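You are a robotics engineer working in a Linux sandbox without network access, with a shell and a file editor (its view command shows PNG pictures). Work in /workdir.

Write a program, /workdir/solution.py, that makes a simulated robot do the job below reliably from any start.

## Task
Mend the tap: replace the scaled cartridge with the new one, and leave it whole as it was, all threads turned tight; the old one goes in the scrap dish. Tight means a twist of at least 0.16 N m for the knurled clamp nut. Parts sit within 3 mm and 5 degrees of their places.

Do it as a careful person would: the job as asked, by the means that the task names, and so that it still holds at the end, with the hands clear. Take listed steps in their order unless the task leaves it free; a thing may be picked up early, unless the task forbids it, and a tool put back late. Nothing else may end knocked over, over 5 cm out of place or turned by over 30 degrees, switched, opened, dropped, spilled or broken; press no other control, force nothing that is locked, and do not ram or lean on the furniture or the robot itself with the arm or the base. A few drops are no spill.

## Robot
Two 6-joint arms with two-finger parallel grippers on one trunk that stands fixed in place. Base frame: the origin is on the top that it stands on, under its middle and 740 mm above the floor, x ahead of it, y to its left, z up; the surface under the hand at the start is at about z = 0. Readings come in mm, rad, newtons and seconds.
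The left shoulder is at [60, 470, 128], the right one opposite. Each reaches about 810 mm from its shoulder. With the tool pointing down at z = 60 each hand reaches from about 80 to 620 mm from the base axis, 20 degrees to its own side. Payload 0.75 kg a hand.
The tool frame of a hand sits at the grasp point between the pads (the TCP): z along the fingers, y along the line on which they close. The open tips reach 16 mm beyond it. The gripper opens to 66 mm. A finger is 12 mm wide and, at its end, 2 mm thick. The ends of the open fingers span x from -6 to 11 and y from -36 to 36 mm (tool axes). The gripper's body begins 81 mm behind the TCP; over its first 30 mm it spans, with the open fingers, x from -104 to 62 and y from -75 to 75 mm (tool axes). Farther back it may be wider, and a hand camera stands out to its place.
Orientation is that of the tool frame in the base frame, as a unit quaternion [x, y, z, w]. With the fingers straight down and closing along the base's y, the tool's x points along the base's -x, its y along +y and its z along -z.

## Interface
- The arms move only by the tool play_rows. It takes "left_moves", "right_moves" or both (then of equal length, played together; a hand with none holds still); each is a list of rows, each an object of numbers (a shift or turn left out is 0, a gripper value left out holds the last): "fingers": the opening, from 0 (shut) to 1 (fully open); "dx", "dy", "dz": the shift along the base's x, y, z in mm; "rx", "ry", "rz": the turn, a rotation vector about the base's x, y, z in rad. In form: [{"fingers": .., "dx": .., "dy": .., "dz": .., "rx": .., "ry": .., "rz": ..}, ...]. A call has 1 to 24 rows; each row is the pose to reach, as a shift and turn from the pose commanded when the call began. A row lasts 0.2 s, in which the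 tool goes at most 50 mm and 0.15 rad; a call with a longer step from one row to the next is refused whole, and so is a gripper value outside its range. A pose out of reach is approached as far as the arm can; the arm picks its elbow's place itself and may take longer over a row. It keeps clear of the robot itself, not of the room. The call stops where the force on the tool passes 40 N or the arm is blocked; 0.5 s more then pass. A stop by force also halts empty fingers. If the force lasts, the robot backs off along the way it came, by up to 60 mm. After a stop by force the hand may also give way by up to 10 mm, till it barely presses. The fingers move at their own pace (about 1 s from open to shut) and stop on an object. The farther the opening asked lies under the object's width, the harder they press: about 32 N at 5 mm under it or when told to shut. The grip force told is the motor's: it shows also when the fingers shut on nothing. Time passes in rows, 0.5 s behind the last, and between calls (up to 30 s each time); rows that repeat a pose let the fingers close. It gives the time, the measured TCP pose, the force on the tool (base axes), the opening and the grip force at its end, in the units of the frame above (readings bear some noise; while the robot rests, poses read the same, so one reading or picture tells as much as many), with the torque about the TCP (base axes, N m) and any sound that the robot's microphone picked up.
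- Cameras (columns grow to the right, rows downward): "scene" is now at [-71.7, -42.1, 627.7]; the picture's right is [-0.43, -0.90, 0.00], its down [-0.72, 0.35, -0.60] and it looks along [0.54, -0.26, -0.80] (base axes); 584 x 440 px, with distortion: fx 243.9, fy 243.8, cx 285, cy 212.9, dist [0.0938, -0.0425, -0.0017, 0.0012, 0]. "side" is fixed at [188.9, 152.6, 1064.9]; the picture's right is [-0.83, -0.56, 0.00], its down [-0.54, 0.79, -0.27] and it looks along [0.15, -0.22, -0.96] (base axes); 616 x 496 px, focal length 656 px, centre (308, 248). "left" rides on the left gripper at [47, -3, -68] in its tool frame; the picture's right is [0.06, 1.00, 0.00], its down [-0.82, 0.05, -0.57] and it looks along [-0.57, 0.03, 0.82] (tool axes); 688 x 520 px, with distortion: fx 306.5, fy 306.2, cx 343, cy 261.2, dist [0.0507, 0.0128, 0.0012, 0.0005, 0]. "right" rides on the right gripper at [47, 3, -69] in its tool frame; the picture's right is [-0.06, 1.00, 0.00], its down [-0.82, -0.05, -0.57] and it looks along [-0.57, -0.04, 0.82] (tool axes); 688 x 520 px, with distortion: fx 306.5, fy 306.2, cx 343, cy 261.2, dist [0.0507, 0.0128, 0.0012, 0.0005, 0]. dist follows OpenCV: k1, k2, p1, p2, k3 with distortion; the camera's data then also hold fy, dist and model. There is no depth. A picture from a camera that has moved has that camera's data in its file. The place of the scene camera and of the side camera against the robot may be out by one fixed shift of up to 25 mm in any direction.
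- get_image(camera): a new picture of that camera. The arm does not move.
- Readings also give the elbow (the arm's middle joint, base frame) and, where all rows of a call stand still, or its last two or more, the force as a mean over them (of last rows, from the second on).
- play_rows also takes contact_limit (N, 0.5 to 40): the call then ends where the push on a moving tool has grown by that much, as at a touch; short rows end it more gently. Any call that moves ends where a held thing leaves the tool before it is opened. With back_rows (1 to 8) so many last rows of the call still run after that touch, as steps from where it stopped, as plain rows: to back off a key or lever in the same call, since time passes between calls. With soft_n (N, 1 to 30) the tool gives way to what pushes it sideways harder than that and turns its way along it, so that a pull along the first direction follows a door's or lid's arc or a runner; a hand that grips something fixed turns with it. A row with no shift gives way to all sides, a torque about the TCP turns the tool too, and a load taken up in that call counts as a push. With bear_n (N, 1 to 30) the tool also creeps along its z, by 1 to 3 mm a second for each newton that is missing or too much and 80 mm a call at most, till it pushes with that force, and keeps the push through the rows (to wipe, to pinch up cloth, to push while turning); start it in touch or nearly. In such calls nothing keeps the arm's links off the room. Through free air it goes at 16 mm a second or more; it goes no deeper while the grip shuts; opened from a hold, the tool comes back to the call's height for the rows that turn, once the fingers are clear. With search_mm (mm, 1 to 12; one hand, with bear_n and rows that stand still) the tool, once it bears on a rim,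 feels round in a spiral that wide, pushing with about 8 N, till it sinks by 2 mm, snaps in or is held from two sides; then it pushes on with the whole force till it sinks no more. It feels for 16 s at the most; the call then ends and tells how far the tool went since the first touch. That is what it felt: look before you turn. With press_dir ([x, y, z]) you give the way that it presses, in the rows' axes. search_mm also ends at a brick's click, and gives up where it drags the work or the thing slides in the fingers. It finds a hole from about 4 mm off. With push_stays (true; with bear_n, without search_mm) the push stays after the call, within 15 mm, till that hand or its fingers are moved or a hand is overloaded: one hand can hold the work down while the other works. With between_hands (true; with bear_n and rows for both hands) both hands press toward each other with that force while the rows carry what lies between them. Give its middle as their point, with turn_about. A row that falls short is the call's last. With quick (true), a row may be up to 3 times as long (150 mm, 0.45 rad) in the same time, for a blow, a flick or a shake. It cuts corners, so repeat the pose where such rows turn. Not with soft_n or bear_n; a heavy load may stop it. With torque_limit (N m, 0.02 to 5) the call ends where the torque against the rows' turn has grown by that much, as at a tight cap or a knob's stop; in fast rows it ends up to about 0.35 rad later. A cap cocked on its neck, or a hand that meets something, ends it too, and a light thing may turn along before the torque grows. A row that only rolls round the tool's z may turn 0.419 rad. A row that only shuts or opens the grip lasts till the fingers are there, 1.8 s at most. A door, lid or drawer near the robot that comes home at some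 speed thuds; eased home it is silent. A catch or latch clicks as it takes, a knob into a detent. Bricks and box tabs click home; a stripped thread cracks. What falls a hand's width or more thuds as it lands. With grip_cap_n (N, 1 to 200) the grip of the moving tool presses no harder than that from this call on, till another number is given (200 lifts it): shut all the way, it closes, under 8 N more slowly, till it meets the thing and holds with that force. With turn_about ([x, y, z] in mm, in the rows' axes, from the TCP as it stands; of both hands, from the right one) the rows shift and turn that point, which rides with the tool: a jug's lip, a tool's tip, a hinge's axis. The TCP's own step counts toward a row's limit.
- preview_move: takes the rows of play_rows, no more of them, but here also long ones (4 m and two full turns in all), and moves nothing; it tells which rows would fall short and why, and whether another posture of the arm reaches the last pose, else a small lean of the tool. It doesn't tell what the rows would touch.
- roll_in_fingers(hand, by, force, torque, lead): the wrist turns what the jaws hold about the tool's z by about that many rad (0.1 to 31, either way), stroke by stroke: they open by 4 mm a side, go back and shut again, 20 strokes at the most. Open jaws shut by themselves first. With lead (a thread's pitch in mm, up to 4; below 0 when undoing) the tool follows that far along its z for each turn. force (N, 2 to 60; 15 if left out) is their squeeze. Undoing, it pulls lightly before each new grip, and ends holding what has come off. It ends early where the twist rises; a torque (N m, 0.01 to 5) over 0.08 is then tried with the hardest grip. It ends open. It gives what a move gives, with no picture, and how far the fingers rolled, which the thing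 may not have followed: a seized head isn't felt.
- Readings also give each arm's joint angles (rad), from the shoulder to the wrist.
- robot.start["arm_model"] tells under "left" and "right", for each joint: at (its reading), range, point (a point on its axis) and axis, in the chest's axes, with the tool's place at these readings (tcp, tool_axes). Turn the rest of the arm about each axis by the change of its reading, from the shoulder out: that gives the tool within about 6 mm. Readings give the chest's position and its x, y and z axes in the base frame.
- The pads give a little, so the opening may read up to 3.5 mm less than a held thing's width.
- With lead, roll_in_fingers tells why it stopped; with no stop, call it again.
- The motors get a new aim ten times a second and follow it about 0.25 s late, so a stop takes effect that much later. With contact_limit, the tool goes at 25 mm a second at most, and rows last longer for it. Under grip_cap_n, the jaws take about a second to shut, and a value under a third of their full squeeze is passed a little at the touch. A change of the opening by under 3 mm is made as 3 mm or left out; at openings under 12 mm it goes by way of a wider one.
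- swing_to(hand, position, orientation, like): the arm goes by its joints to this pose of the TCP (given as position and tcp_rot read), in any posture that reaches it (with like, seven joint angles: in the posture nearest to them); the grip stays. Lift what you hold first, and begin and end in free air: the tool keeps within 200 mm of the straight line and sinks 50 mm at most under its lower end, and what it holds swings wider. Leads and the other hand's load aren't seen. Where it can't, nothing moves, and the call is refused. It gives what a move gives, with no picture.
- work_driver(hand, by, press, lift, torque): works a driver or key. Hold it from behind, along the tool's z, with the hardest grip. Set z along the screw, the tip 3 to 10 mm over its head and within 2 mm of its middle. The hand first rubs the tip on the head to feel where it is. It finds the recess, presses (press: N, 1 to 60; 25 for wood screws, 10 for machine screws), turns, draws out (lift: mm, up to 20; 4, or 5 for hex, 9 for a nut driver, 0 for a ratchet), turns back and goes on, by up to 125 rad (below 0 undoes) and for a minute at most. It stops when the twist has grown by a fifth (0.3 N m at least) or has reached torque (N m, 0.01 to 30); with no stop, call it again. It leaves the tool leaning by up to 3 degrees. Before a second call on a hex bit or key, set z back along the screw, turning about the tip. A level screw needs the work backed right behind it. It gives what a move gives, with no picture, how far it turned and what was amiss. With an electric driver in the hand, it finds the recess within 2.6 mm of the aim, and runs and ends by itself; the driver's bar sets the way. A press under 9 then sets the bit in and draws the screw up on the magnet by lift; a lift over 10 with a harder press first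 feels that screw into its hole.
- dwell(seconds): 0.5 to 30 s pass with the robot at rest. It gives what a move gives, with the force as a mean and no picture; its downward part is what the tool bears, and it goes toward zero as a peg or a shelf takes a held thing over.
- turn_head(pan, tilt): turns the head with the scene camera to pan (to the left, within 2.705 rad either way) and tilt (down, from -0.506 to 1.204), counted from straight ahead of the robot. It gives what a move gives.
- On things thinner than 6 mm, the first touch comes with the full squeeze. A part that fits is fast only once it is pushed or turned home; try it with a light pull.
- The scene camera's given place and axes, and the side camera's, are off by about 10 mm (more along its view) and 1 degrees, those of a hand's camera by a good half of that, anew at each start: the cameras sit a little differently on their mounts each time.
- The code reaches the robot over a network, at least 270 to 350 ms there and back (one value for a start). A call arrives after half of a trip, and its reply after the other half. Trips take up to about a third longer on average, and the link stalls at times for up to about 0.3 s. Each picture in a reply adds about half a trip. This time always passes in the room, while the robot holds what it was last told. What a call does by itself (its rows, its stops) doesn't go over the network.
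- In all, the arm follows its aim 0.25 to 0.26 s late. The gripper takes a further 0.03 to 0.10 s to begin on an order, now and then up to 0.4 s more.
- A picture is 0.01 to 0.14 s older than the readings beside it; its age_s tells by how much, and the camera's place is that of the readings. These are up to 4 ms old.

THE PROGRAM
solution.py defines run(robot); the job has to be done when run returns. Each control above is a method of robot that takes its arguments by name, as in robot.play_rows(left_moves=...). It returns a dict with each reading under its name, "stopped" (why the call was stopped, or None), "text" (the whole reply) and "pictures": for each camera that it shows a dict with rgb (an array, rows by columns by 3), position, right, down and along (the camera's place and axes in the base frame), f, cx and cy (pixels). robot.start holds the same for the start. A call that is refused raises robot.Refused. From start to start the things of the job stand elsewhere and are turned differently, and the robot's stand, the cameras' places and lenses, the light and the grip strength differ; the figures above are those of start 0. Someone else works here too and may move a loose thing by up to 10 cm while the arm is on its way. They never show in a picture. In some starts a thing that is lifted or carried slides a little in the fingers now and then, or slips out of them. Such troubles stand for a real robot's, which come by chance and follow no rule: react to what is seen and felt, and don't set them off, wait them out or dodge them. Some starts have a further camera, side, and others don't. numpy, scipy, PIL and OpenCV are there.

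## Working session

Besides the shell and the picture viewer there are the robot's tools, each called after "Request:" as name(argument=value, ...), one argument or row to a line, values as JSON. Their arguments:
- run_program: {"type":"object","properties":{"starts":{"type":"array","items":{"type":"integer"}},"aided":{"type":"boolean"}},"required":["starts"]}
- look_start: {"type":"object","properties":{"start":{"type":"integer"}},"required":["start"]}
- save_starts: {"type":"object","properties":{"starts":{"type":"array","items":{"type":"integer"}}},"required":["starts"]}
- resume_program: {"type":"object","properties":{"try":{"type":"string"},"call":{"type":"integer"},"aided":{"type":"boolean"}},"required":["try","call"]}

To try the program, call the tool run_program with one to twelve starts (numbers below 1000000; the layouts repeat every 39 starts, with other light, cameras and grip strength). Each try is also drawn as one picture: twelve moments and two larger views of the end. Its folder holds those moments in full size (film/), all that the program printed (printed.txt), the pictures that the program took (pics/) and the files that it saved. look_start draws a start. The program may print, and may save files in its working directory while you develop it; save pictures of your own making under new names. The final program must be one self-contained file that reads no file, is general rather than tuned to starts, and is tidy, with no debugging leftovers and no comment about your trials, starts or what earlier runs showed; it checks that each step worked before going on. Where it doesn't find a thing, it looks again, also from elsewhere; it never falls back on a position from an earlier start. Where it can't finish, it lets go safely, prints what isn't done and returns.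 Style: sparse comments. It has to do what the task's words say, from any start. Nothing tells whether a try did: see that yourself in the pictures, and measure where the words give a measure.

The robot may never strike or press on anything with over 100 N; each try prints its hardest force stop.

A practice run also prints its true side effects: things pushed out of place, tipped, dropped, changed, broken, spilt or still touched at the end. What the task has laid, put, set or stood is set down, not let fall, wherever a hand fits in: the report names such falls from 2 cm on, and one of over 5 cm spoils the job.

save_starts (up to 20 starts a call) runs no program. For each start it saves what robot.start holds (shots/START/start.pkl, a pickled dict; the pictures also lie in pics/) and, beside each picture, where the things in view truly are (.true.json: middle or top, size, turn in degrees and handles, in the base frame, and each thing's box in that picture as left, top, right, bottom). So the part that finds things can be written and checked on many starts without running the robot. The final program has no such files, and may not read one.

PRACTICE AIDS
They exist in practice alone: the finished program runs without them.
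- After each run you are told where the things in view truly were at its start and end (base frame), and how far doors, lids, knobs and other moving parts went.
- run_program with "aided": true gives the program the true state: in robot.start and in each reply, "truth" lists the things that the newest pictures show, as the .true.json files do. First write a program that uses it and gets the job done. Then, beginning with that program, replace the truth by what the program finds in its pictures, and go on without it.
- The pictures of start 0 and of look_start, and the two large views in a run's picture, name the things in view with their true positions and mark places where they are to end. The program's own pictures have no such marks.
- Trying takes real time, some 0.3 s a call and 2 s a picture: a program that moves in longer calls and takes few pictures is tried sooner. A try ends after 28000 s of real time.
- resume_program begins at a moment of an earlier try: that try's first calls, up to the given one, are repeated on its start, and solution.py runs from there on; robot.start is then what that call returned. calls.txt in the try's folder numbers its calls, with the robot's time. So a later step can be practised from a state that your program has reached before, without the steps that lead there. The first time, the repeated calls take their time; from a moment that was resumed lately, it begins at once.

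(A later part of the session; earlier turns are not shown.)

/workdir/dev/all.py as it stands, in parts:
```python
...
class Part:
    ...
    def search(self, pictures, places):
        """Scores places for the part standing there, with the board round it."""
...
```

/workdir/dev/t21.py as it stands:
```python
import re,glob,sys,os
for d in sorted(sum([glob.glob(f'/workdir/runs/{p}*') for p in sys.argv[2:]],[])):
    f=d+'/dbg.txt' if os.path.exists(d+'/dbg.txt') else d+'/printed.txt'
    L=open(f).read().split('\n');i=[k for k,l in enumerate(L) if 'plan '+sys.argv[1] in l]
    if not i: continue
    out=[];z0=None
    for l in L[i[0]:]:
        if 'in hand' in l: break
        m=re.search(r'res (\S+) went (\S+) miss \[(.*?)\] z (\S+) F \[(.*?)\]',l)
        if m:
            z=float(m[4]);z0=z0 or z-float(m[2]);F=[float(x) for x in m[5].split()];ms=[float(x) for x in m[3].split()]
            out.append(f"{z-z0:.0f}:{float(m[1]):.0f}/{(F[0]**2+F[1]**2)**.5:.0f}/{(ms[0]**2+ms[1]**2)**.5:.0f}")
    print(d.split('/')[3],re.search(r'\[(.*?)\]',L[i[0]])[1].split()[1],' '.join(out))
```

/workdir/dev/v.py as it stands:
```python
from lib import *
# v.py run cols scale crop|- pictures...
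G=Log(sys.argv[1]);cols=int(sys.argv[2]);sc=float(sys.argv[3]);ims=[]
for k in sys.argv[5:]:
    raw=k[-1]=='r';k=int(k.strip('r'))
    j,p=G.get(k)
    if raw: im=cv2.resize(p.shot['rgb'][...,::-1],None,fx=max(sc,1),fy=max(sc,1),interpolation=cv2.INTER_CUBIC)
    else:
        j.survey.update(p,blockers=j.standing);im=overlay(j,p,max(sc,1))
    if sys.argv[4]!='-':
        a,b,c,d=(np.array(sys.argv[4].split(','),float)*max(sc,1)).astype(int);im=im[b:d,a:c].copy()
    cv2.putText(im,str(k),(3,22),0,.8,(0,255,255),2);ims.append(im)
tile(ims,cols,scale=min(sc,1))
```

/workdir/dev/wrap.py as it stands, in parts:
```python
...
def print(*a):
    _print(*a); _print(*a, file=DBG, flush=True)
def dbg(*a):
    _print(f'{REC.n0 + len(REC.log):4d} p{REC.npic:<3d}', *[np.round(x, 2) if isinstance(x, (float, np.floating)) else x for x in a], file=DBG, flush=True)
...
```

```bash
cd /workdir; awk '/== 8 /{f=1} f' runs/030_start150/dbg.txt | grep -v " look " | head -90 | cut -c1-170
```

```text
 253 p58  == 8 fit the thrust collar t 487 real 789
 253 p58   plan thrust collar fit_on left [-45.97  16.  ] [353.88 -42.35 134.  ]
 256 p59     measure thrust collar outline 0.81 colour 1.0 [-0.05  0.12  0.  ] tilt [0. 0.] spin 0.0 at [358.54 161.15   8.  ]
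 256 p59        settle 0 [-2.18 -1.4   1.24] [-0.12 -0.41 -0.45]
 256 p59        settle 0 [ -2.18  -1.4  -78.76] [-0.12 -0.41 -0.45]
 257 p59        settle 1 [-0.49 -0.43 -4.47] [ 0.15 -0.02 -0.24]
 258 p59        settle 2 [-0.87 -0.01 -0.08] [ 0.1  -0.08 -0.24]
 259 p60     measure thrust collar outline 0.76 colour 1.0 [ 0.31 -0.14  0.  ] tilt [0. 0.] spin 0.0 at [358.85 161.01   8.  ]
 259 p60        settle 0 [-0.21 -0.16 -1.28] [ 0.07 -0.14 -0.23]
 260 p60     grip 28.4 22.9
 262 p61     measure thrust collar outline 0.61 colour 1.0 [-0.   -0.07 -0.18] tilt [ 0.09 -0.01] spin 0.0 at [357.75 161.83  85.85]
 262 p61     measure thrust collar outline 0.61 colour 1.0 [0.   0.23 0.17] tilt [ 0.92 -0.87] spin 0.0 at [357.75 162.06  86.01]
 262 p61     measure thrust collar outline 0.61 colour 1.0 [-0.18  0.19  0.16] tilt [ 0.45 -0.38] spin 0.0 at [357.57 162.02  86.01]
 262 p61     in hand [ 4.74 -0.05 21.4 ] [-15.73   0.15] width 28.4
 264 p62     measure thrust collar outline 0.6 colour 0.95 [-0.02 -0.1  -0.18] tilt [ 0.66 -0.63] spin 0.0 at [352.91 -43.18 178.09]
 264 p62     measure thrust collar outline 0.6 colour 0.95 [ 0.62 -0.57 -0.75] tilt [-0.34  0.38] spin 0.0 at [353.53 -43.76 177.33]
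 264 p62     measure thrust collar outline 0.6 colour 0.95 [ 0.53 -0.53 -0.62] tilt [-0.27  0.31] spin 0.0 at [353.44 -43.71 177.46]
 264 p62     in hand [ 4.74 -0.14 21.59] [-15.73   0.15] width 28.4
 264 p62        settle 0 [0.94 0.93 3.91] [-0.63 -0.65 -0.42]
 264 p62        settle 0 [  0.94   0.93 -19.09] [-0.63 -0.65 -0.42]
 265 p62        settle 1 [ 0.12  0.33 -3.25] [ 0.15  0.31 -0.08]
 266 p63     measure thrust collar outline 0.59 colour 0.94 [-0.18  0.35  0.37] tilt [-0.32  0.14] spin 0.0 at [353.72 -42.11 162.62]
 266 p63     measure thrust collar outline 0.59 colour 0.95 [ 0.52 -0.65 -0.73] tilt [-1.17  1.01] spin 0.0 at [354.25 -42.77 161.89]
 266 p63     measure thrust collar outline 0.59 colour 0.94 [ 0.06 -0.06 -0.06] tilt [-0.56  0.39] spin 0.0 at [353.78 -42.17 162.57]
 266 p63     in hand [ 5.   -0.03 21.13] [-15.73   0.15] width 28.4
 266 p63        settle 0 [ 0.18  0.33 -9.62] [0.14 0.32 0.02]
 267 p63        settle 1 [ 0.53  0.3  -3.79] [-0.1   0.2   0.12]
 268 p63        settle 2 [ 0.87 -0.27 -0.11] [ 0.17 -0.4   0.06]
 269 p63        settle 3 [ 0.39 -1.11 -0.4 ] [-0.04 -0.26  0.01]
 270 p63        settle 4 [-2.32 -0.14 -0.61] [ 0.31  0.46 -0.01]
 271 p63        settle 5 [-0.71 -0.86 -0.2 ] [-0.01  0.25 -0.05]
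 272 p63        settle 6 [ 0.43 -0.45 -0.29] [ 0.04  0.11 -0.13]
 273 p63        drive lag 2.84 res -0.8 went 1.16 miss [-0.17  0.82] z 173.82 F [ 10.3 -19.6   5.9] 28.4 
 274 p63        drive lag 2.92 res -0.89 went 3.92 miss [1.22 0.76] z 169.9 F [ 11.7 -21.4   6.2] 28.4 
 275 p63        drive lag 6.71 res 0.51 went 0.21 miss [1.18 0.6 ] z 169.69 F [ 11.6 -20.    7.4] 28.4 
 276 p63        drive lag 10.26 res 1.76 went 3.45 miss [ 0.57 -0.57] z 166.24 F [  7.8 -14.    7.2] 28.4 
 277 p63        drive lag 13.65 res -1.28 went 0.1 miss [ 0.58 -0.68] z 166.13 F [ 3.1 -4.2  1.8] 28.4 
 278 p63        drive lag 19.41 res 6.82 went 1.25 miss [ 0.64 -0.58] z 164.89 F [  7.6 -13.7  12.4] 28.4 
 279 p63        drive lag 26.35 res 8.98 went 0.06 miss [ 0.74 -0.67] z 164.83 F [  8.3 -13.5  14.7] 28.4 
 280 p63        drive lag 33.07 res 8.85 went 0.28 miss [ 1.25 -1.  ] z 164.55 F [ 1.9 -0.9 11.7] 28.4 
 281 p63        drive lag 39.89 res 14.44 went 0.18 miss [ 1.06 -1.11] z 164.37 F [ 3.8 -6.3 18.7] 28.4 
 282 p63        drive lag 43.07 res 15.48 went 0.31 miss [ 1.1  -1.26] z 164.05 F [ 5.8 -8.7 20.4] 28.6 
 283 p63        drive lag 45.0 res 15.89 went 1.57 miss [ 0.79 -1.5 ] z 162.48 F [ 4.9 -6.3 20.3] 28.6 
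 284 p63        drive lag 44.0 res 15.91 went 4.5 miss [ 1.14 -1.45] z 157.98 F [ 4.6 -6.6 20.3] 28.6 
 285 p63        drive lag 44.94 res 16.31 went 2.56 miss [ 1.03 -1.11] z 155.42 F [ 2.  -1.6 19.6] 28.6 
 286 p63        drive lag 44.47 res 16.58 went 3.97 miss [ 0.9  -1.02] z 151.45 F [ 7.3 -9.6 21.7] 28.2 
 290 p64     measure thrust collar outline 0.52 colour 0.32 [-3.01  3.51 -3.78] tilt [0. 0.] spin 0.0 at [349.87 -37.65 130.22]
Trying again: the thrust collar isn't where it should be
 290 p64  == 8 fit the thrust collar t 552 real 905
 291 p65     measure thrust collar outline 0.52 colour 0.32 [ -3.89   4.31 -11.27] tilt [0. 0.] spin 0.0 at [350.05 -37.77 129.73]
 294 p66     measure thrust collar outline 0.7 colour 0.9 [  4.24   4.19 -10.29] tilt [0. 0.] spin 0.0 at [358.16 -38.03 130.71]
 294 p66   plan thrust collar fit_on right [55.38  0.  ] [354.04 -42.15 134.  ]
 296 p67     measure thrust collar outline 0.67 colour 0.81 [-0.18  0.51  0.  ] tilt [0. 0.] spin 0.0 at [358.05 -38.5  130.71]
 296 p67        settle 0 [-0.88  0.02  2.18] [ 0.06 -0.05  0.19]
 296 p67        settle 0 [ -0.88   0.02 -40.82] [ 0.06 -0.05  0.19]
 297 p67        settle 1 [ 0.9  -0.98 -1.08] [ 0.46 -0.32 -0.21]
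 298 p68     measure thrust collar outline 0.51 colour 0.6 [0.08 0.55 0.  ] tilt [0. 0.] spin 0.0 at [357.93 -37.99 130.71]
 298 p68        settle 0 [ 0.68 -0.35 -3.01] [ 0.44 -0.29 -0.21]
 299 p68        settle 1 [ 0.3  -0.46 -0.22] [ 0.36 -0.23 -0.18]
 300 p68     grip 26.4 22.6
 301 p68        drive lag 4.12 res -2.14 went -0.12 miss [-0.34  0.02] z 151.32 F [-0.8 -2.  -0.3] 26.6 
 302 p68        drive lag 0.62 res -3.15 went 10.5 miss [-0.74 -0.51] z 161.81 F [4.  5.3 2.6] 26.4 
 303 p68        drive lag 1.28 res 0.2 went 7.34 miss [0.61 1.2 ] z 169.15 F [ -8.6 -11.8  -5.5] 26.4 
 304 p68        drive lag 0.0 res 0.39 went 11.61 miss [0.11 0.18] z 180.76 F [ -9.9 -16.7  -7. ] 26.4 
 306 p69     measure thrust collar outline 0.37 colour 0.8 [-2.4  -3.13  0.3 ] tilt [-0.24 -0.26] spin 0.0 at [354.42 -41.53 180.54]
 306 p69     measure thrust collar outline 0.39 colour 0.91 [-2.31 -3.5   4.74] tilt [-2.97 -4.26] spin 0.0 at [354.51 -41.9  184.99]
 306 p69     measure thrust collar outline 0.47 colour 0.85 [-2.65 -3.85 12.09] tilt [ -7.76 -11.27] spin 0.0 at [354.17 -42.25 192.33]
 306 p69     in hand [8.39 0.   8.64] [13.55 -0.03] width 26.4
Trying again: the thrust collar has slid in the fingers
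 309 p70     measure thrust collar outline 0.58 colour 0.97 [-0.04 -0.    0.07] tilt [-0.09 -0.17] spin 0.0 at [ 477.62 -171.54   90.26]
 309 p70     measure thrust collar outline 0.58 colour 0.96 [-0.04  0.1  -0.05] tilt [ 0.3  -0.98] spin 0.0 at [ 477.58 -171.43   90.2 ]
 309 p70     measure thrust collar outline 0.58 colour 0.96 [-0.05  0.1  -0.05] tilt [ 0.28 -0.96] spin 0.0 at [ 477.57 -171.44   90.2 ]
 309 p70     in hand [8.39 0.04 8.57] [13.55 -0.03] width 26.4
 309 p70        settle 0 [ -2.06  -2.64 -78.76] [-0.17  0.09  0.29]
 310 p70        settle 1 [ 0.47  0.31 -7.13] [0.21 0.04 0.04]
 311 p70        settle 2 [-0.65 -0.41 -7.14] [ 0.17  0.43 -0.2 ]
 312 p70        settle 3 [-1.24 -0.83 -7.27] [-0.05  0.78 -0.39]
 313 p70        settle 4 [-2.09 -1.42 -7.35] [-0.24  1.14 -0.59]
 314 p70        settle 5 [-2.14 -1.45 -7.3 ] [-0.3   1.2  -0.62]
 315 p70     STOP stopped in row 2 (right hand): the force on the tool passed its limit at 45 N (the readings are from after the stop); the commanded pose is now the meas
Trying again: the right arm stopped: stopped in row 2 (right hand): the force on the tool passed its limit at 45 N (the readings are from after the stop); the commanded p
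 316 p70     resync [ -4.83  25.33  11.02  12.11 -27.87  15.66]
 319 p71     measure thrust collar outline 0.58 colour 0.99 [ 0.02 -0.04  0.07] tilt [1.2  0.91] spin 0.0 at [ 472.66 -174.32   77.1 ]
 319 p71     measure thrust collar outline 0.58 colour 0.96 [0.04 0.11 0.44] tilt [ 1.69 -0.09] spin 0.0 at [ 472.7  -174.21   77.53]
 319 p71     measure thrust collar outline 0.58 colour 0.97 [-0.06  0.13  0.17] tilt [ 1.76 -0.22] spin 0.0 at [ 472.6  -174.19   77.26]
 319 p71     in hand [8.45 0.04 8.51] [13.55 -0.03] width 26.3
 319 p71        settle 0 [  2.9    0.15 -65.6 ] [ 0.9  -1.21 -0.34]
 320 p71        settle 1 [-1.66 -2.   -9.16] [-0.25  0.16 -0.13]
 321 p71        settle 2 [-0.93 -1.15 -6.98] [-0.29  0.44 -0.22]
 322 p71        settle 3 [-0.84 -1.27 -7.11] [-0.36  0.67 -0.34]
```

View /workdir/runs/030_start122/film.png

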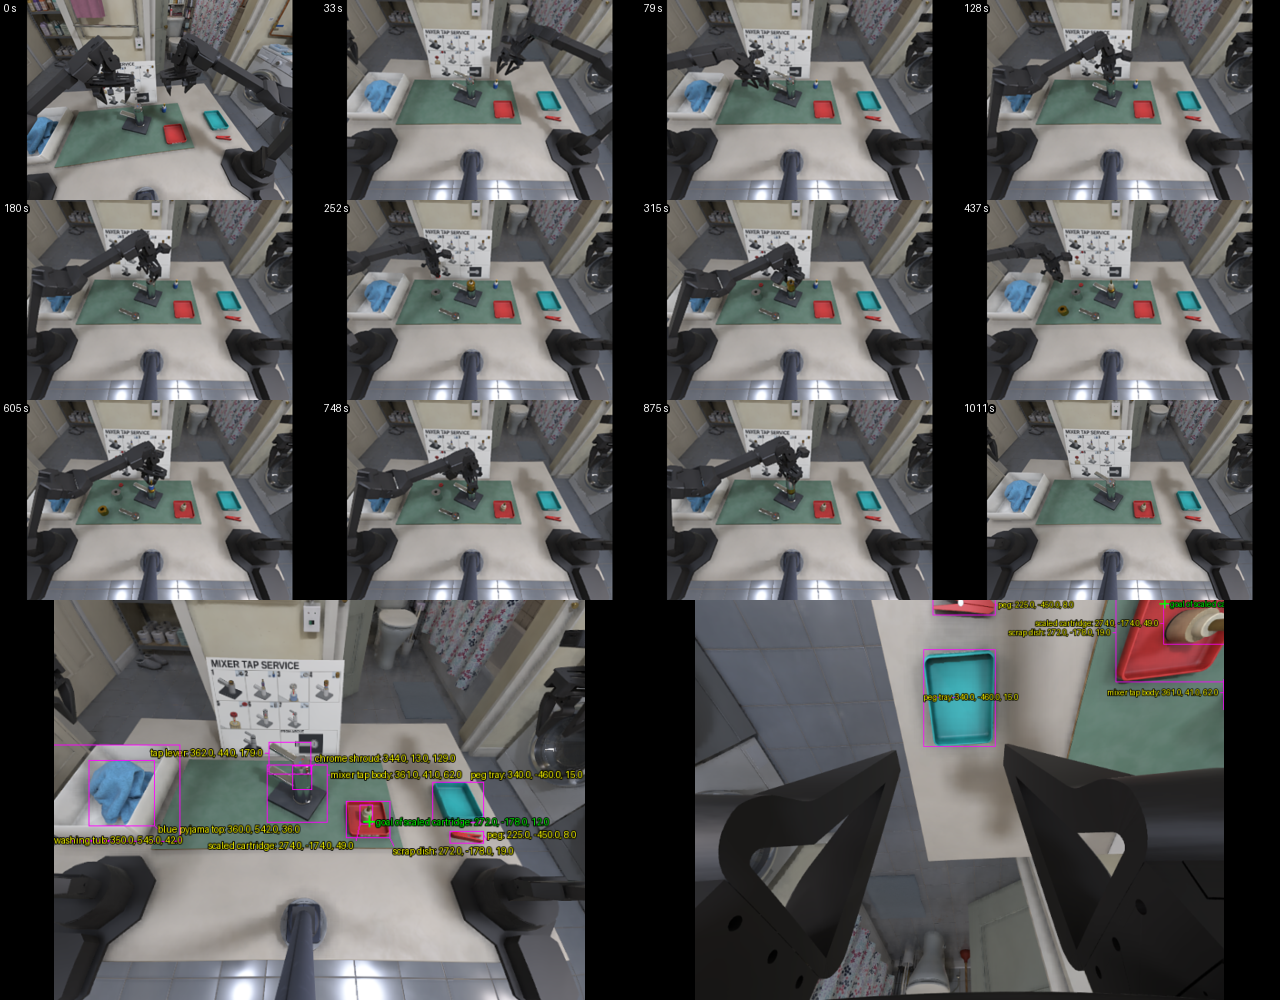

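```bash
cd /workdir/dev; python3 v.py 030_start150 4 1.3 220,20,470,330 63 64r 64 66r 67r 68r 69r 70r
```

```text
(no output)
```

View /workdir/dev/m.png

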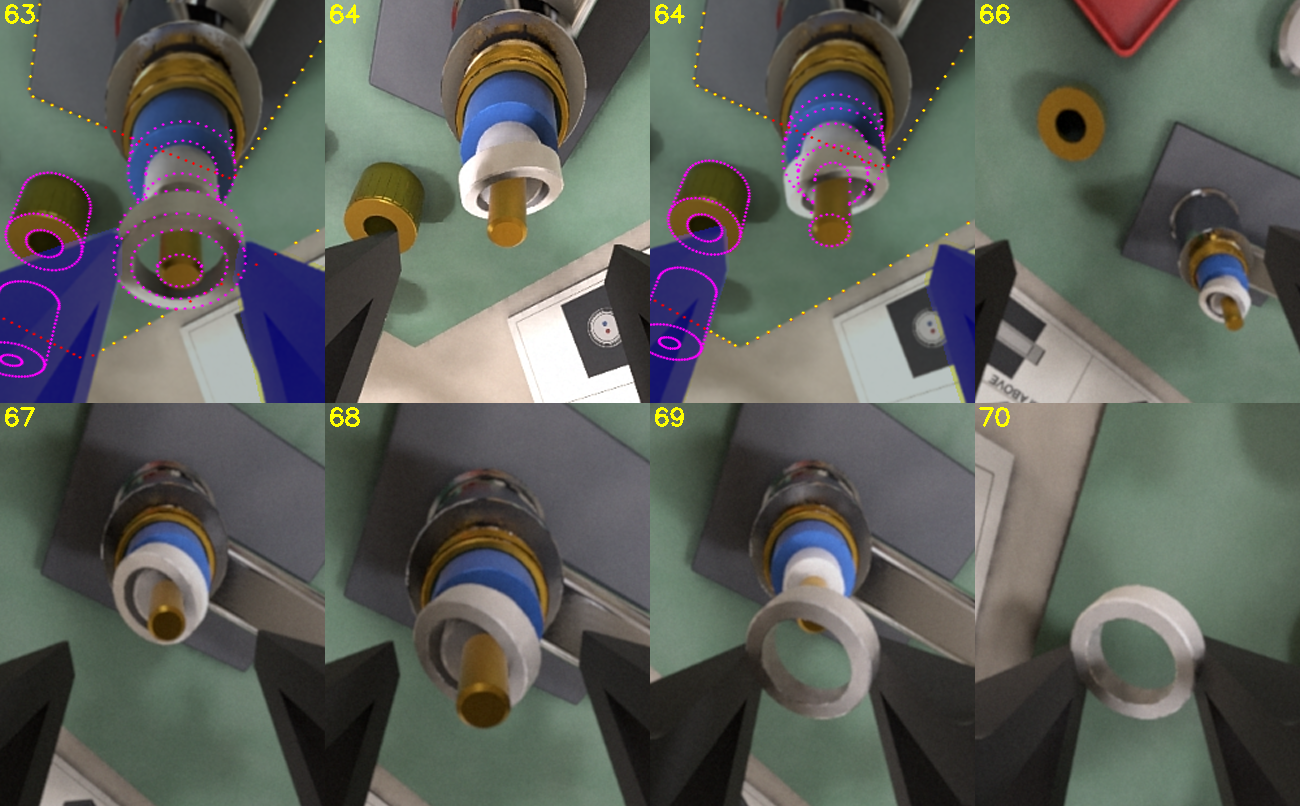

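```bash
cd /workdir; cat > dev/t22.py <<'E'
import re,glob,sys,os,numpy as np
name=sys.argv[1]
for d in sorted(sum([glob.glob(f'/workdir/runs/{p}*') for p in sys.argv[2:]],[])):
    f=d+'/dbg.txt' if os.path.exists(d+'/dbg.txt') else d+'/printed.txt'
    L=open(f).read().split('\n');i=[k for k,l in enumerate(L) if f'plan {name} fit_on' in l]
    if not i: continue
    out=[];off=0
    for l in L[i[0]:]:
        if '==' in l or ' turn ' in l: break
        m=re.search(r'in hand \[(.*?)\] \[(.*?)\]',l)
        if m:
            x,y,z=map(float,m[1].split());t=np.arcsin(-np.radians(float(m[2].split()[0])));off=z*np.cos(t)+x*np.sin(t)
            if out: out.append('|')
        m=re.search(r'res (\S+) went (\S+) miss \[(.*?)\] z (\S+) F \[(.*?)\]',l)
        if m:
            ms=[float(x) for x in m[3].split()]
            out.append(f"{float(m[4])-off:.0f}:{float(m[1]):.0f}/{np.hypot(*ms):.1f}")
        m=re.search(r'measure '+name+r' outline (\S+).* at \[(.*?)\]',l)
        if m: last=m[2].split()[2]
    if out: print(d.split('/')[3][2:].replace('_start','/'),re.search(r'\[(.*?)\]',L[i[0]])[1].split()[1],' '.join(out)[:330],'->',last)
E
echo "height:force/miss"; python3 dev/t22.py "thrust collar" 02[3-9] 03; python3 dev/t22.py "limiter ring" 02[3-9] 03
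```

```text
height:force/miss
3/42 0. 150:-2/0.9 147:-0/0.6 147:-1/0.2 137:-2/0.8 134:-1/0.7 134:0/0.5 134:4/0.5 133:9/0.6 -> 134.
3/67 8. 150:-2/0.0 147:-2/0.2 147:-1/0.3 146:2/0.4 137:-3/0.3 137:-4/0.3 135:1/0.6 133:-2/0.5 133:1/0.7 133:13/0.8 -> 134.
5/44 4. 147:-3/0.5 147:-1/0.4 146:-1/0.6 145:2/0.7 141:8/1.0 141:7/1.0 141:14/0.9 140:16/1.3 140:17/1.3 139:22/1.0 138:23/0.9 138:19/0.9 137:21/0.8 127:22/1.6 -> 134.
5/78 21. 152:-1/0.2 149:-5/0.6 147:-2/0.6 145:0/0.7 143:-0/0.8 143:1/0.7 143:4/0.8 143:6/1.1 143:8/1.2 142:11/1.3 141:13/2.0 137:17/3.1 135:13/3.0 129:15/4.6 -> 134.
7/103 4. 150:-4/0.5 148:-3/0.9 146:-4/0.6 146:-2/0.6 142:0/0.5 135:-1/0.5 133:1/0.1 132:3/0.1 132:7/0.0 -> 134.
7/111 16. 152:-3/0.4 148:-1/0.3 147:0/0.8 146:-1/0.6 146:-0/1.4 145:7/1.5 142:9/2.6 141:8/2.5 140:11/1.2 131:12/1.6 -> 134.
7/112 12. 151:-1/0.4 149:-5/0.3 146:-1/0.0 146:-2/0.2 142:3/0.7 142:1/0.7 142:8/0.7 142:5/0.8 142:9/1.1 137:14/1.7 137:16/1.8 136:15/1.4 128:14/1.5 -> 134.
7/47 16. 152:-3/0.3 152:-1/1.4 147:2/3.2 147:4/3.4 144:7/2.5 144:6/1.5 140:12/0.4 140:14/0.5 139:23/0.7 139:20/0.7 139:25/0.3 138:27/0.4 149:-2/0.6 148:0/0.8 148:8/0.7 142:2/2.4 139:2/2.1 138:9/2.3 138:15/2.1 -> 134.
7/62 0. 152:-2/1.1 149:-2/1.1 146:-3/1.2 144:-2/0.2 144:-2/0.2 139:-2/0.5 132:5/0.2 -> 134.
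9/111 16. 150:-1/0.7 146:-1/0.9 140:-3/1.0 135:-2/0.9 133:-2/1.0 133:2/0.6 133:5/0.6 133:6/0.5 -> 134.
0/122 4. 153:-2/1.0 147:-3/0.3 143:-2/0.7 140:-3/0.4 135:-3/0.5 133:-2/1.0 133:0/0.9 132:3/0.8 132:2/0.9 132:12/1.0 -> 134.
0/127 0. 152:0/0.6 149:2/0.5 145:1/0.9 141:2/0.9 137:2/1.1 134:3/1.1 132:8/1.2 -> 134.
0/137 4. 153:-2/0.4 148:-1/1.1 147:0/0.9 146:1/0.9 141:-3/0.8 140:1/0.7 137:1/0.7 134:2/1.1 133:9/1.1 -> 134.
0/145 8. 150:-2/0.9 147:-2/0.8 146:0/0.7 144:-3/0.4 144:-2/0.2 144:2/0.6 139:2/0.5 134:1/0.5 133:8/0.7 -> 134.
0/150 16. 152:-1/0.8 148:-1/1.4 148:1/1.3 145:2/0.8 144:-1/0.9 143:7/0.9 143:9/1.0 143:9/1.6 143:14/1.5 142:15/1.7 141:16/1.7 136:16/1.8 134:16/1.5 130:17/1.4 -> 130.22
0/151 12. 151:-0/0.8 150:-0/0.7 146:-0/0.4 145:-3/0.2 142:-1/0.3 140:-1/0.2 138:2/0.4 133:2/0.7 133:5/0.7 133:8/0.6 -> 134.
3/42 0. 171:-2/0.1 169:-0/0.9 162:-2/0.9 159:-2/1.3 154:-1/1.1 151:-3/1.1 148:-0/1.0 148:-3/1.0 148:6/1.0 -> 149.
3/67 8. 171:-1/1.0 167:-1/0.8 164:-1/1.0 165:-1/1.1 155:-2/0.9 149:-2/0.7 149:0/0.7 149:5/0.6 149:7/0.4 -> 149.
5/44 4. 170:-2/0.9 169:1/0.7 165:-0/0.3 160:-2/0.6 152:-3/0.6 148:-1/0.3 148:1/0.4 148:4/0.2 148:4/0.4 148:9/0.4 -> 149.
5/78 0. 174:-3/1.0 171:-0/0.9 165:-2/0.5 163:-1/0.5 160:-1/0.6 155:-1/0.2 152:-0/0.6 151:-1/0.1 150:6/0.1 -> 149.
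6/59 4. 173:-1/0.7 166:-1/0.4 160:-2/0.8 151:-2/0.6 148:1/0.5 148:2/0.5 148:7/0.5 154:-2/0.8 151:-1/0.2 151:1/0.3 151:2/0.4 151:1/1.6 151:12/1.7 151:17/1.7 151:16/1.6 151:19/1.6 151:25/1.4 151:24/0.7 151:4/0.4 -> 149.
7/103 8. 170:0/1.1 163:-2/0.6 159:-1/0.6 154:-1/0.7 151:-1/0.9 148:-1/0.8 148:1/0.8 148:6/0.7 -> 149.
7/112 0. 171:-3/0.4 168:-2/1.1 161:1/0.4 156:1/0.3 152:1/0.1 148:1/0.2 148:8/0.2 -> 149.
7/62 0. 174:-1/1.3 168:-3/0.8 162:-3/0.7 157:-2/0.9 155:-2/0.6 151:-2/0.8 148:-0/0.5 148:2/0.3 148:6/0.4 -> 149.
9/111 4. 173:-2/1.7 169:-2/0.9 168:-2/0.8 165:-1/0.5 165:-5/0.6 161:1/0.6 158:0/0.7 154:0/0.7 151:0/0.5 148:2/0.6 147:5/0.4 147:13/0.5 163:-1/1.4 158:-1/1.1 155:0/1.8 155:3/0.7 155:5/0.7 155:7/2.0 155:16/2.0 158:-2/1.3 156:0/1.3 156:2/1.0 156:7/1.0 156:7/1.2 156:16/1.1 -> 149.
0/122 4. 174:-2/1.1 170:-1/1.0 170:1/1.1 166:-0/1.4 165:-4/1.3 156:0/1.7 150:-0/1.6 149:2/1.4 148:5/1.4 -> 149.
0/137 4. 171:-1/1.1 168:-2/0.3 167:-2/0.8 158:-1/0.7 152:-2/0.9 148:-2/0.8 148:-2/0.7 148:1/0.7 148:5/0.8 -> 149.
0/151 0. 173:-3/0.5 169:-3/0.4 165:-3/0.6 161:1/0.3 158:2/0.4 153:1/0.3 150:3/0.4 148:8/0.2 -> 149.
```

```bash
cd /workdir; cat > dev/t23.py <<'E'
import re,glob,sys,os,numpy as np
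for d in sorted(sum([glob.glob(f'/workdir/runs/{p}*') for p in sys.argv[1:]],[])):
    f=d+'/dbg.txt';out=[];last=None;step=''
    for l in open(f):
        m=re.search(r'== (\d+)',l)
        if m: step=m[1]
        m=re.search(r'^ *(\d+) .*look (\d+) (\d+) \[(.*?)\] (\S+)',l)
        if m and step!='0' and int(m[2])>25:
            p=np.array([*map(float,m[4].split()),float(m[5])])
            if last is not None and (np.hypot(*(p-last)[:2])>2.8 or abs((p-last)[2])>1.5): out.append(f'[{step}@{m[1]}] {np.hypot(*(p-last)[:2]):.0f}mm {(p-last)[2]:.0f}d')
            last=p
    print(d.split('/')[3],*out)
E
python3 dev/t23.py 027 029 030; python3 dev/t21.py lever 030;python3 dev/t21.py "old cart" 030; for p in "new cartridge" lever; do python3 dev/t22.py "$p" 027 03; done
```

```text
027_start103
027_start111 [9@370] 3mm 0d
027_start112 [4@183] 4mm 0d [5@185] 3mm -0d
027_start47
027_start62 [7@229] 3mm -0d [11@433] 4mm -0d
029_start111
030_start122 [4@178] 3mm -2d [7@273] 3mm -0d [7@275] 3mm -0d [9@386] 6mm -3d
030_start127
030_start137
030_start145 [9@412] 4mm -2d
030_start150
030_start151
030_start122 8. -0:-0/20/0 0:5/22/0 0:6/8/0 2:15/30/2 3:-4/9/1 -2:-1/20/0 -2:4/23/0 -2:5/20/0 -1:9/6/1 -1:6/4/1 18:4/4/6
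030_start127 0. -0:12/6/0 1:16/7/1 10:5/3/2 17:4/1/2
030_start137 4. 0:-2/21/0 0:2/13/0 0:8/23/0 9:6/6/2 15:4/1/2
030_start145 12. 0:0/12/0 0:6/18/0 0:7/17/0 0:8/9/0 15:5/4/5
030_start150 0. 0:1/19/0 1:7/21/0 8:4/7/0 13:4/8/0
030_start151 0. 0:9/6/0 9:2/9/1 19:4/2/1
030_start122 12. 0:11/5/1 6:12/11/1 7:5/21/1 7:8/16/1 14:7/20/1 21:2/3/4
030_start127 0. 1:10/3/1 4:14/3/1 6:15/1/1 8:14/1/0 9:15/2/0 14:13/2/1 29:4/1/3
030_start137 0. 0:9/13/0 1:15/8/1 1:16/1/1 1:18/2/1 2:19/1/1 3:20/1/1 5:19/2/0 8:20/0/1 9:19/18/1 12:19/11/1 42:3/4/4
030_start145 8. 0:-2/20/0 2:5/18/0 4:4/13/1 7:7/20/1 10:5/16/1 18:0/3/3
030_start150 0. 1:10/9/0 3:11/19/1 3:7/1/1 3:11/2/1 6:13/6/0 7:13/4/0 13:12/1/1 29:4/3/2
030_start151 0. 1:14/7/1 5:16/3/1 5:15/2/1 6:15/2/1 7:17/0/1 13:14/3/0 31:3/2/3
7/103 4. 119:-3/1.9 118:-2/1.0 114:-1/1.2 112:3/0.5 112:2/0.5 111:8/0.4 111:7/0.4 107:9/0.7 107:11/0.8 105:14/0.7 103:12/0.6 101:15/0.7 98:15/0.5 97:18/0.6 -> 98.
7/111 0. 119:-3/1.5 116:-4/0.7 113:-1/0.8 112:2/0.7 112:5/0.8 111:10/0.6 110:10/0.7 106:15/1.1 105:16/1.1 104:18/0.9 101:17/0.9 98:18/0.9 98:20/0.9 -> 98.
7/112 0. 117:1/2.0 112:3/1.2 112:7/1.2 110:13/1.1 108:11/0.7 107:14/0.7 106:18/0.8 105:19/0.3 101:18/0.2 99:19/0.3 97:22/0.2 -> 98.
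7/47 0. 116:1/0.7 112:2/0.3 112:10/0.5 108:12/1.3 107:13/1.2 107:17/1.1 106:14/0.8 104:19/0.7 103:21/0.3 100:20/0.4 97:23/0.5 -> 98.
7/62 0. 117:-1/1.2 115:2/0.7 112:8/0.3 112:7/0.4 108:10/0.6 107:11/0.6 105:15/0.6 102:15/0.3 99:16/0.4 97:20/0.2 -> 98.
0/122 12. 115:-4/0.5 113:-5/0.2 112:-2/0.3 112:-4/0.2 112:4/0.2 108:1/0.2 108:-2/0.5 106:8/0.6 105:5/0.7 100:9/0.6 100:9/0.5 97:11/0.6 97:12/0.8 97:21/0.7 -> 98.
0/127 0. 116:1/0.2 112:-1/0.3 110:6/0.5 110:8/0.4 107:9/0.4 105:11/0.2 102:12/0.2 99:13/0.3 97:17/0.3 97:18/0.3 -> 98.
0/137 0. 116:2/0.6 113:3/0.8 110:8/0.9 110:8/0.9 107:11/0.7 106:11/0.8 99:10/0.2 97:14/0.1 97:16/0.1 -> 98.
0/145 8. 116:-2/0.2 112:-2/0.1 112:-0/0.1 112:4/0.1 112:2/0.1 112:7/0.2 109:11/0.6 108:10/0.9 107:16/0.7 107:16/0.9 106:18/0.9 103:16/0.9 101:18/0.8 98:22/0.9 -> 98.
0/150 0. 117:-2/1.2 113:-5/0.9 111:-0/1.5 111:2/1.4 111:5/1.4 111:9/1.1 107:10/0.7 106:15/0.8 105:16/0.7 102:16/0.4 98:16/0.4 97:19/0.3 -> 98.
0/151 0. 118:0/0.6 115:1/0.2 111:7/0.6 109:7/0.9 109:8/1.0 105:10/0.5 103:13/0.4 101:13/0.4 97:13/0.2 96:19/0.3 -> 98.
7/103 8. 171:-2/0.9 170:-0/0.4 166:-1/0.4 161:-6/0.9 161:1/0.8 161:5/0.7 161:5/0.7 182:-1/0.5 182:-3/0.9 182:-0/1.0 181:8/1.3 181:11/1.7 180:16/1.7 180:12/2.2 180:22/2.0 -> 160.
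7/112 0. 173:-3/0.4 171:-3/0.7 168:-2/0.7 164:1/0.8 161:3/0.8 161:11/0.9 184:-2/1.0 182:-1/0.7 181:1/0.6 181:7/0.6 181:7/1.0 180:18/1.0 180:16/1.2 180:20/1.0 -> 160.
7/47 0. 171:-3/0.7 165:-3/0.4 161:-0/0.4 161:1/0.5 161:7/0.7 188:-1/1.0 185:1/0.8 183:2/0.3 183:4/0.3 183:6/0.2 183:12/0.1 182:17/0.6 181:20/0.1 -> 160.
7/62 0. 173:-3/0.4 170:-2/0.7 166:-3/0.5 163:-3/0.8 162:-2/0.8 161:5/0.8 186:-2/0.1 182:-1/0.5 182:0/0.6 182:6/0.5 182:10/0.7 181:15/0.7 181:14/1.0 180:23/0.6 -> 160.
0/122 4. 170:-2/0.3 167:-4/0.6 162:-4/1.2 162:-7/1.0 162:3/1.1 162:4/0.9 161:-1/0.5 161:8/0.4 -> 161.35
0/127 0. 173:-3/0.9 170:-2/0.6 165:1/0.9 161:3/0.9 161:10/1.3 183:-2/1.7 181:-1/1.2 181:2/1.0 181:7/0.9 180:10/0.7 180:17/0.8 180:18/0.7 -> 160.
0/137 4. 176:-1/0.6 173:-2/0.7 170:0/0.7 169:-2/0.6 162:-5/0.5 162:-1/0.5 162:4/0.6 162:1/0.6 162:5/0.7 182:-1/0.2 180:1/0.2 180:4/0.2 181:5/1.4 179:11/1.4 179:13/1.6 179:17/1.2 -> 160.
0/145 8. 170:-1/0.5 166:-3/0.3 164:-3/0.9 162:-8/1.3 161:-0/1.3 161:3/1.2 161:-3/0.8 161:8/0.8 181:-1/2.3 180:-3/1.2 180:4/0.5 180:8/1.5 179:12/1.9 178:10/1.6 -> 160.
0/151 0. 171:0/0.5 166:0/0.5 161:0/0.7 161:9/0.7 188:-2/0.6 183:-0/1.2 183:4/1.2 183:8/1.3 183:14/1.4 183:15/1.6 183:19/1.6 182:25/1.4 -> 160.
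```

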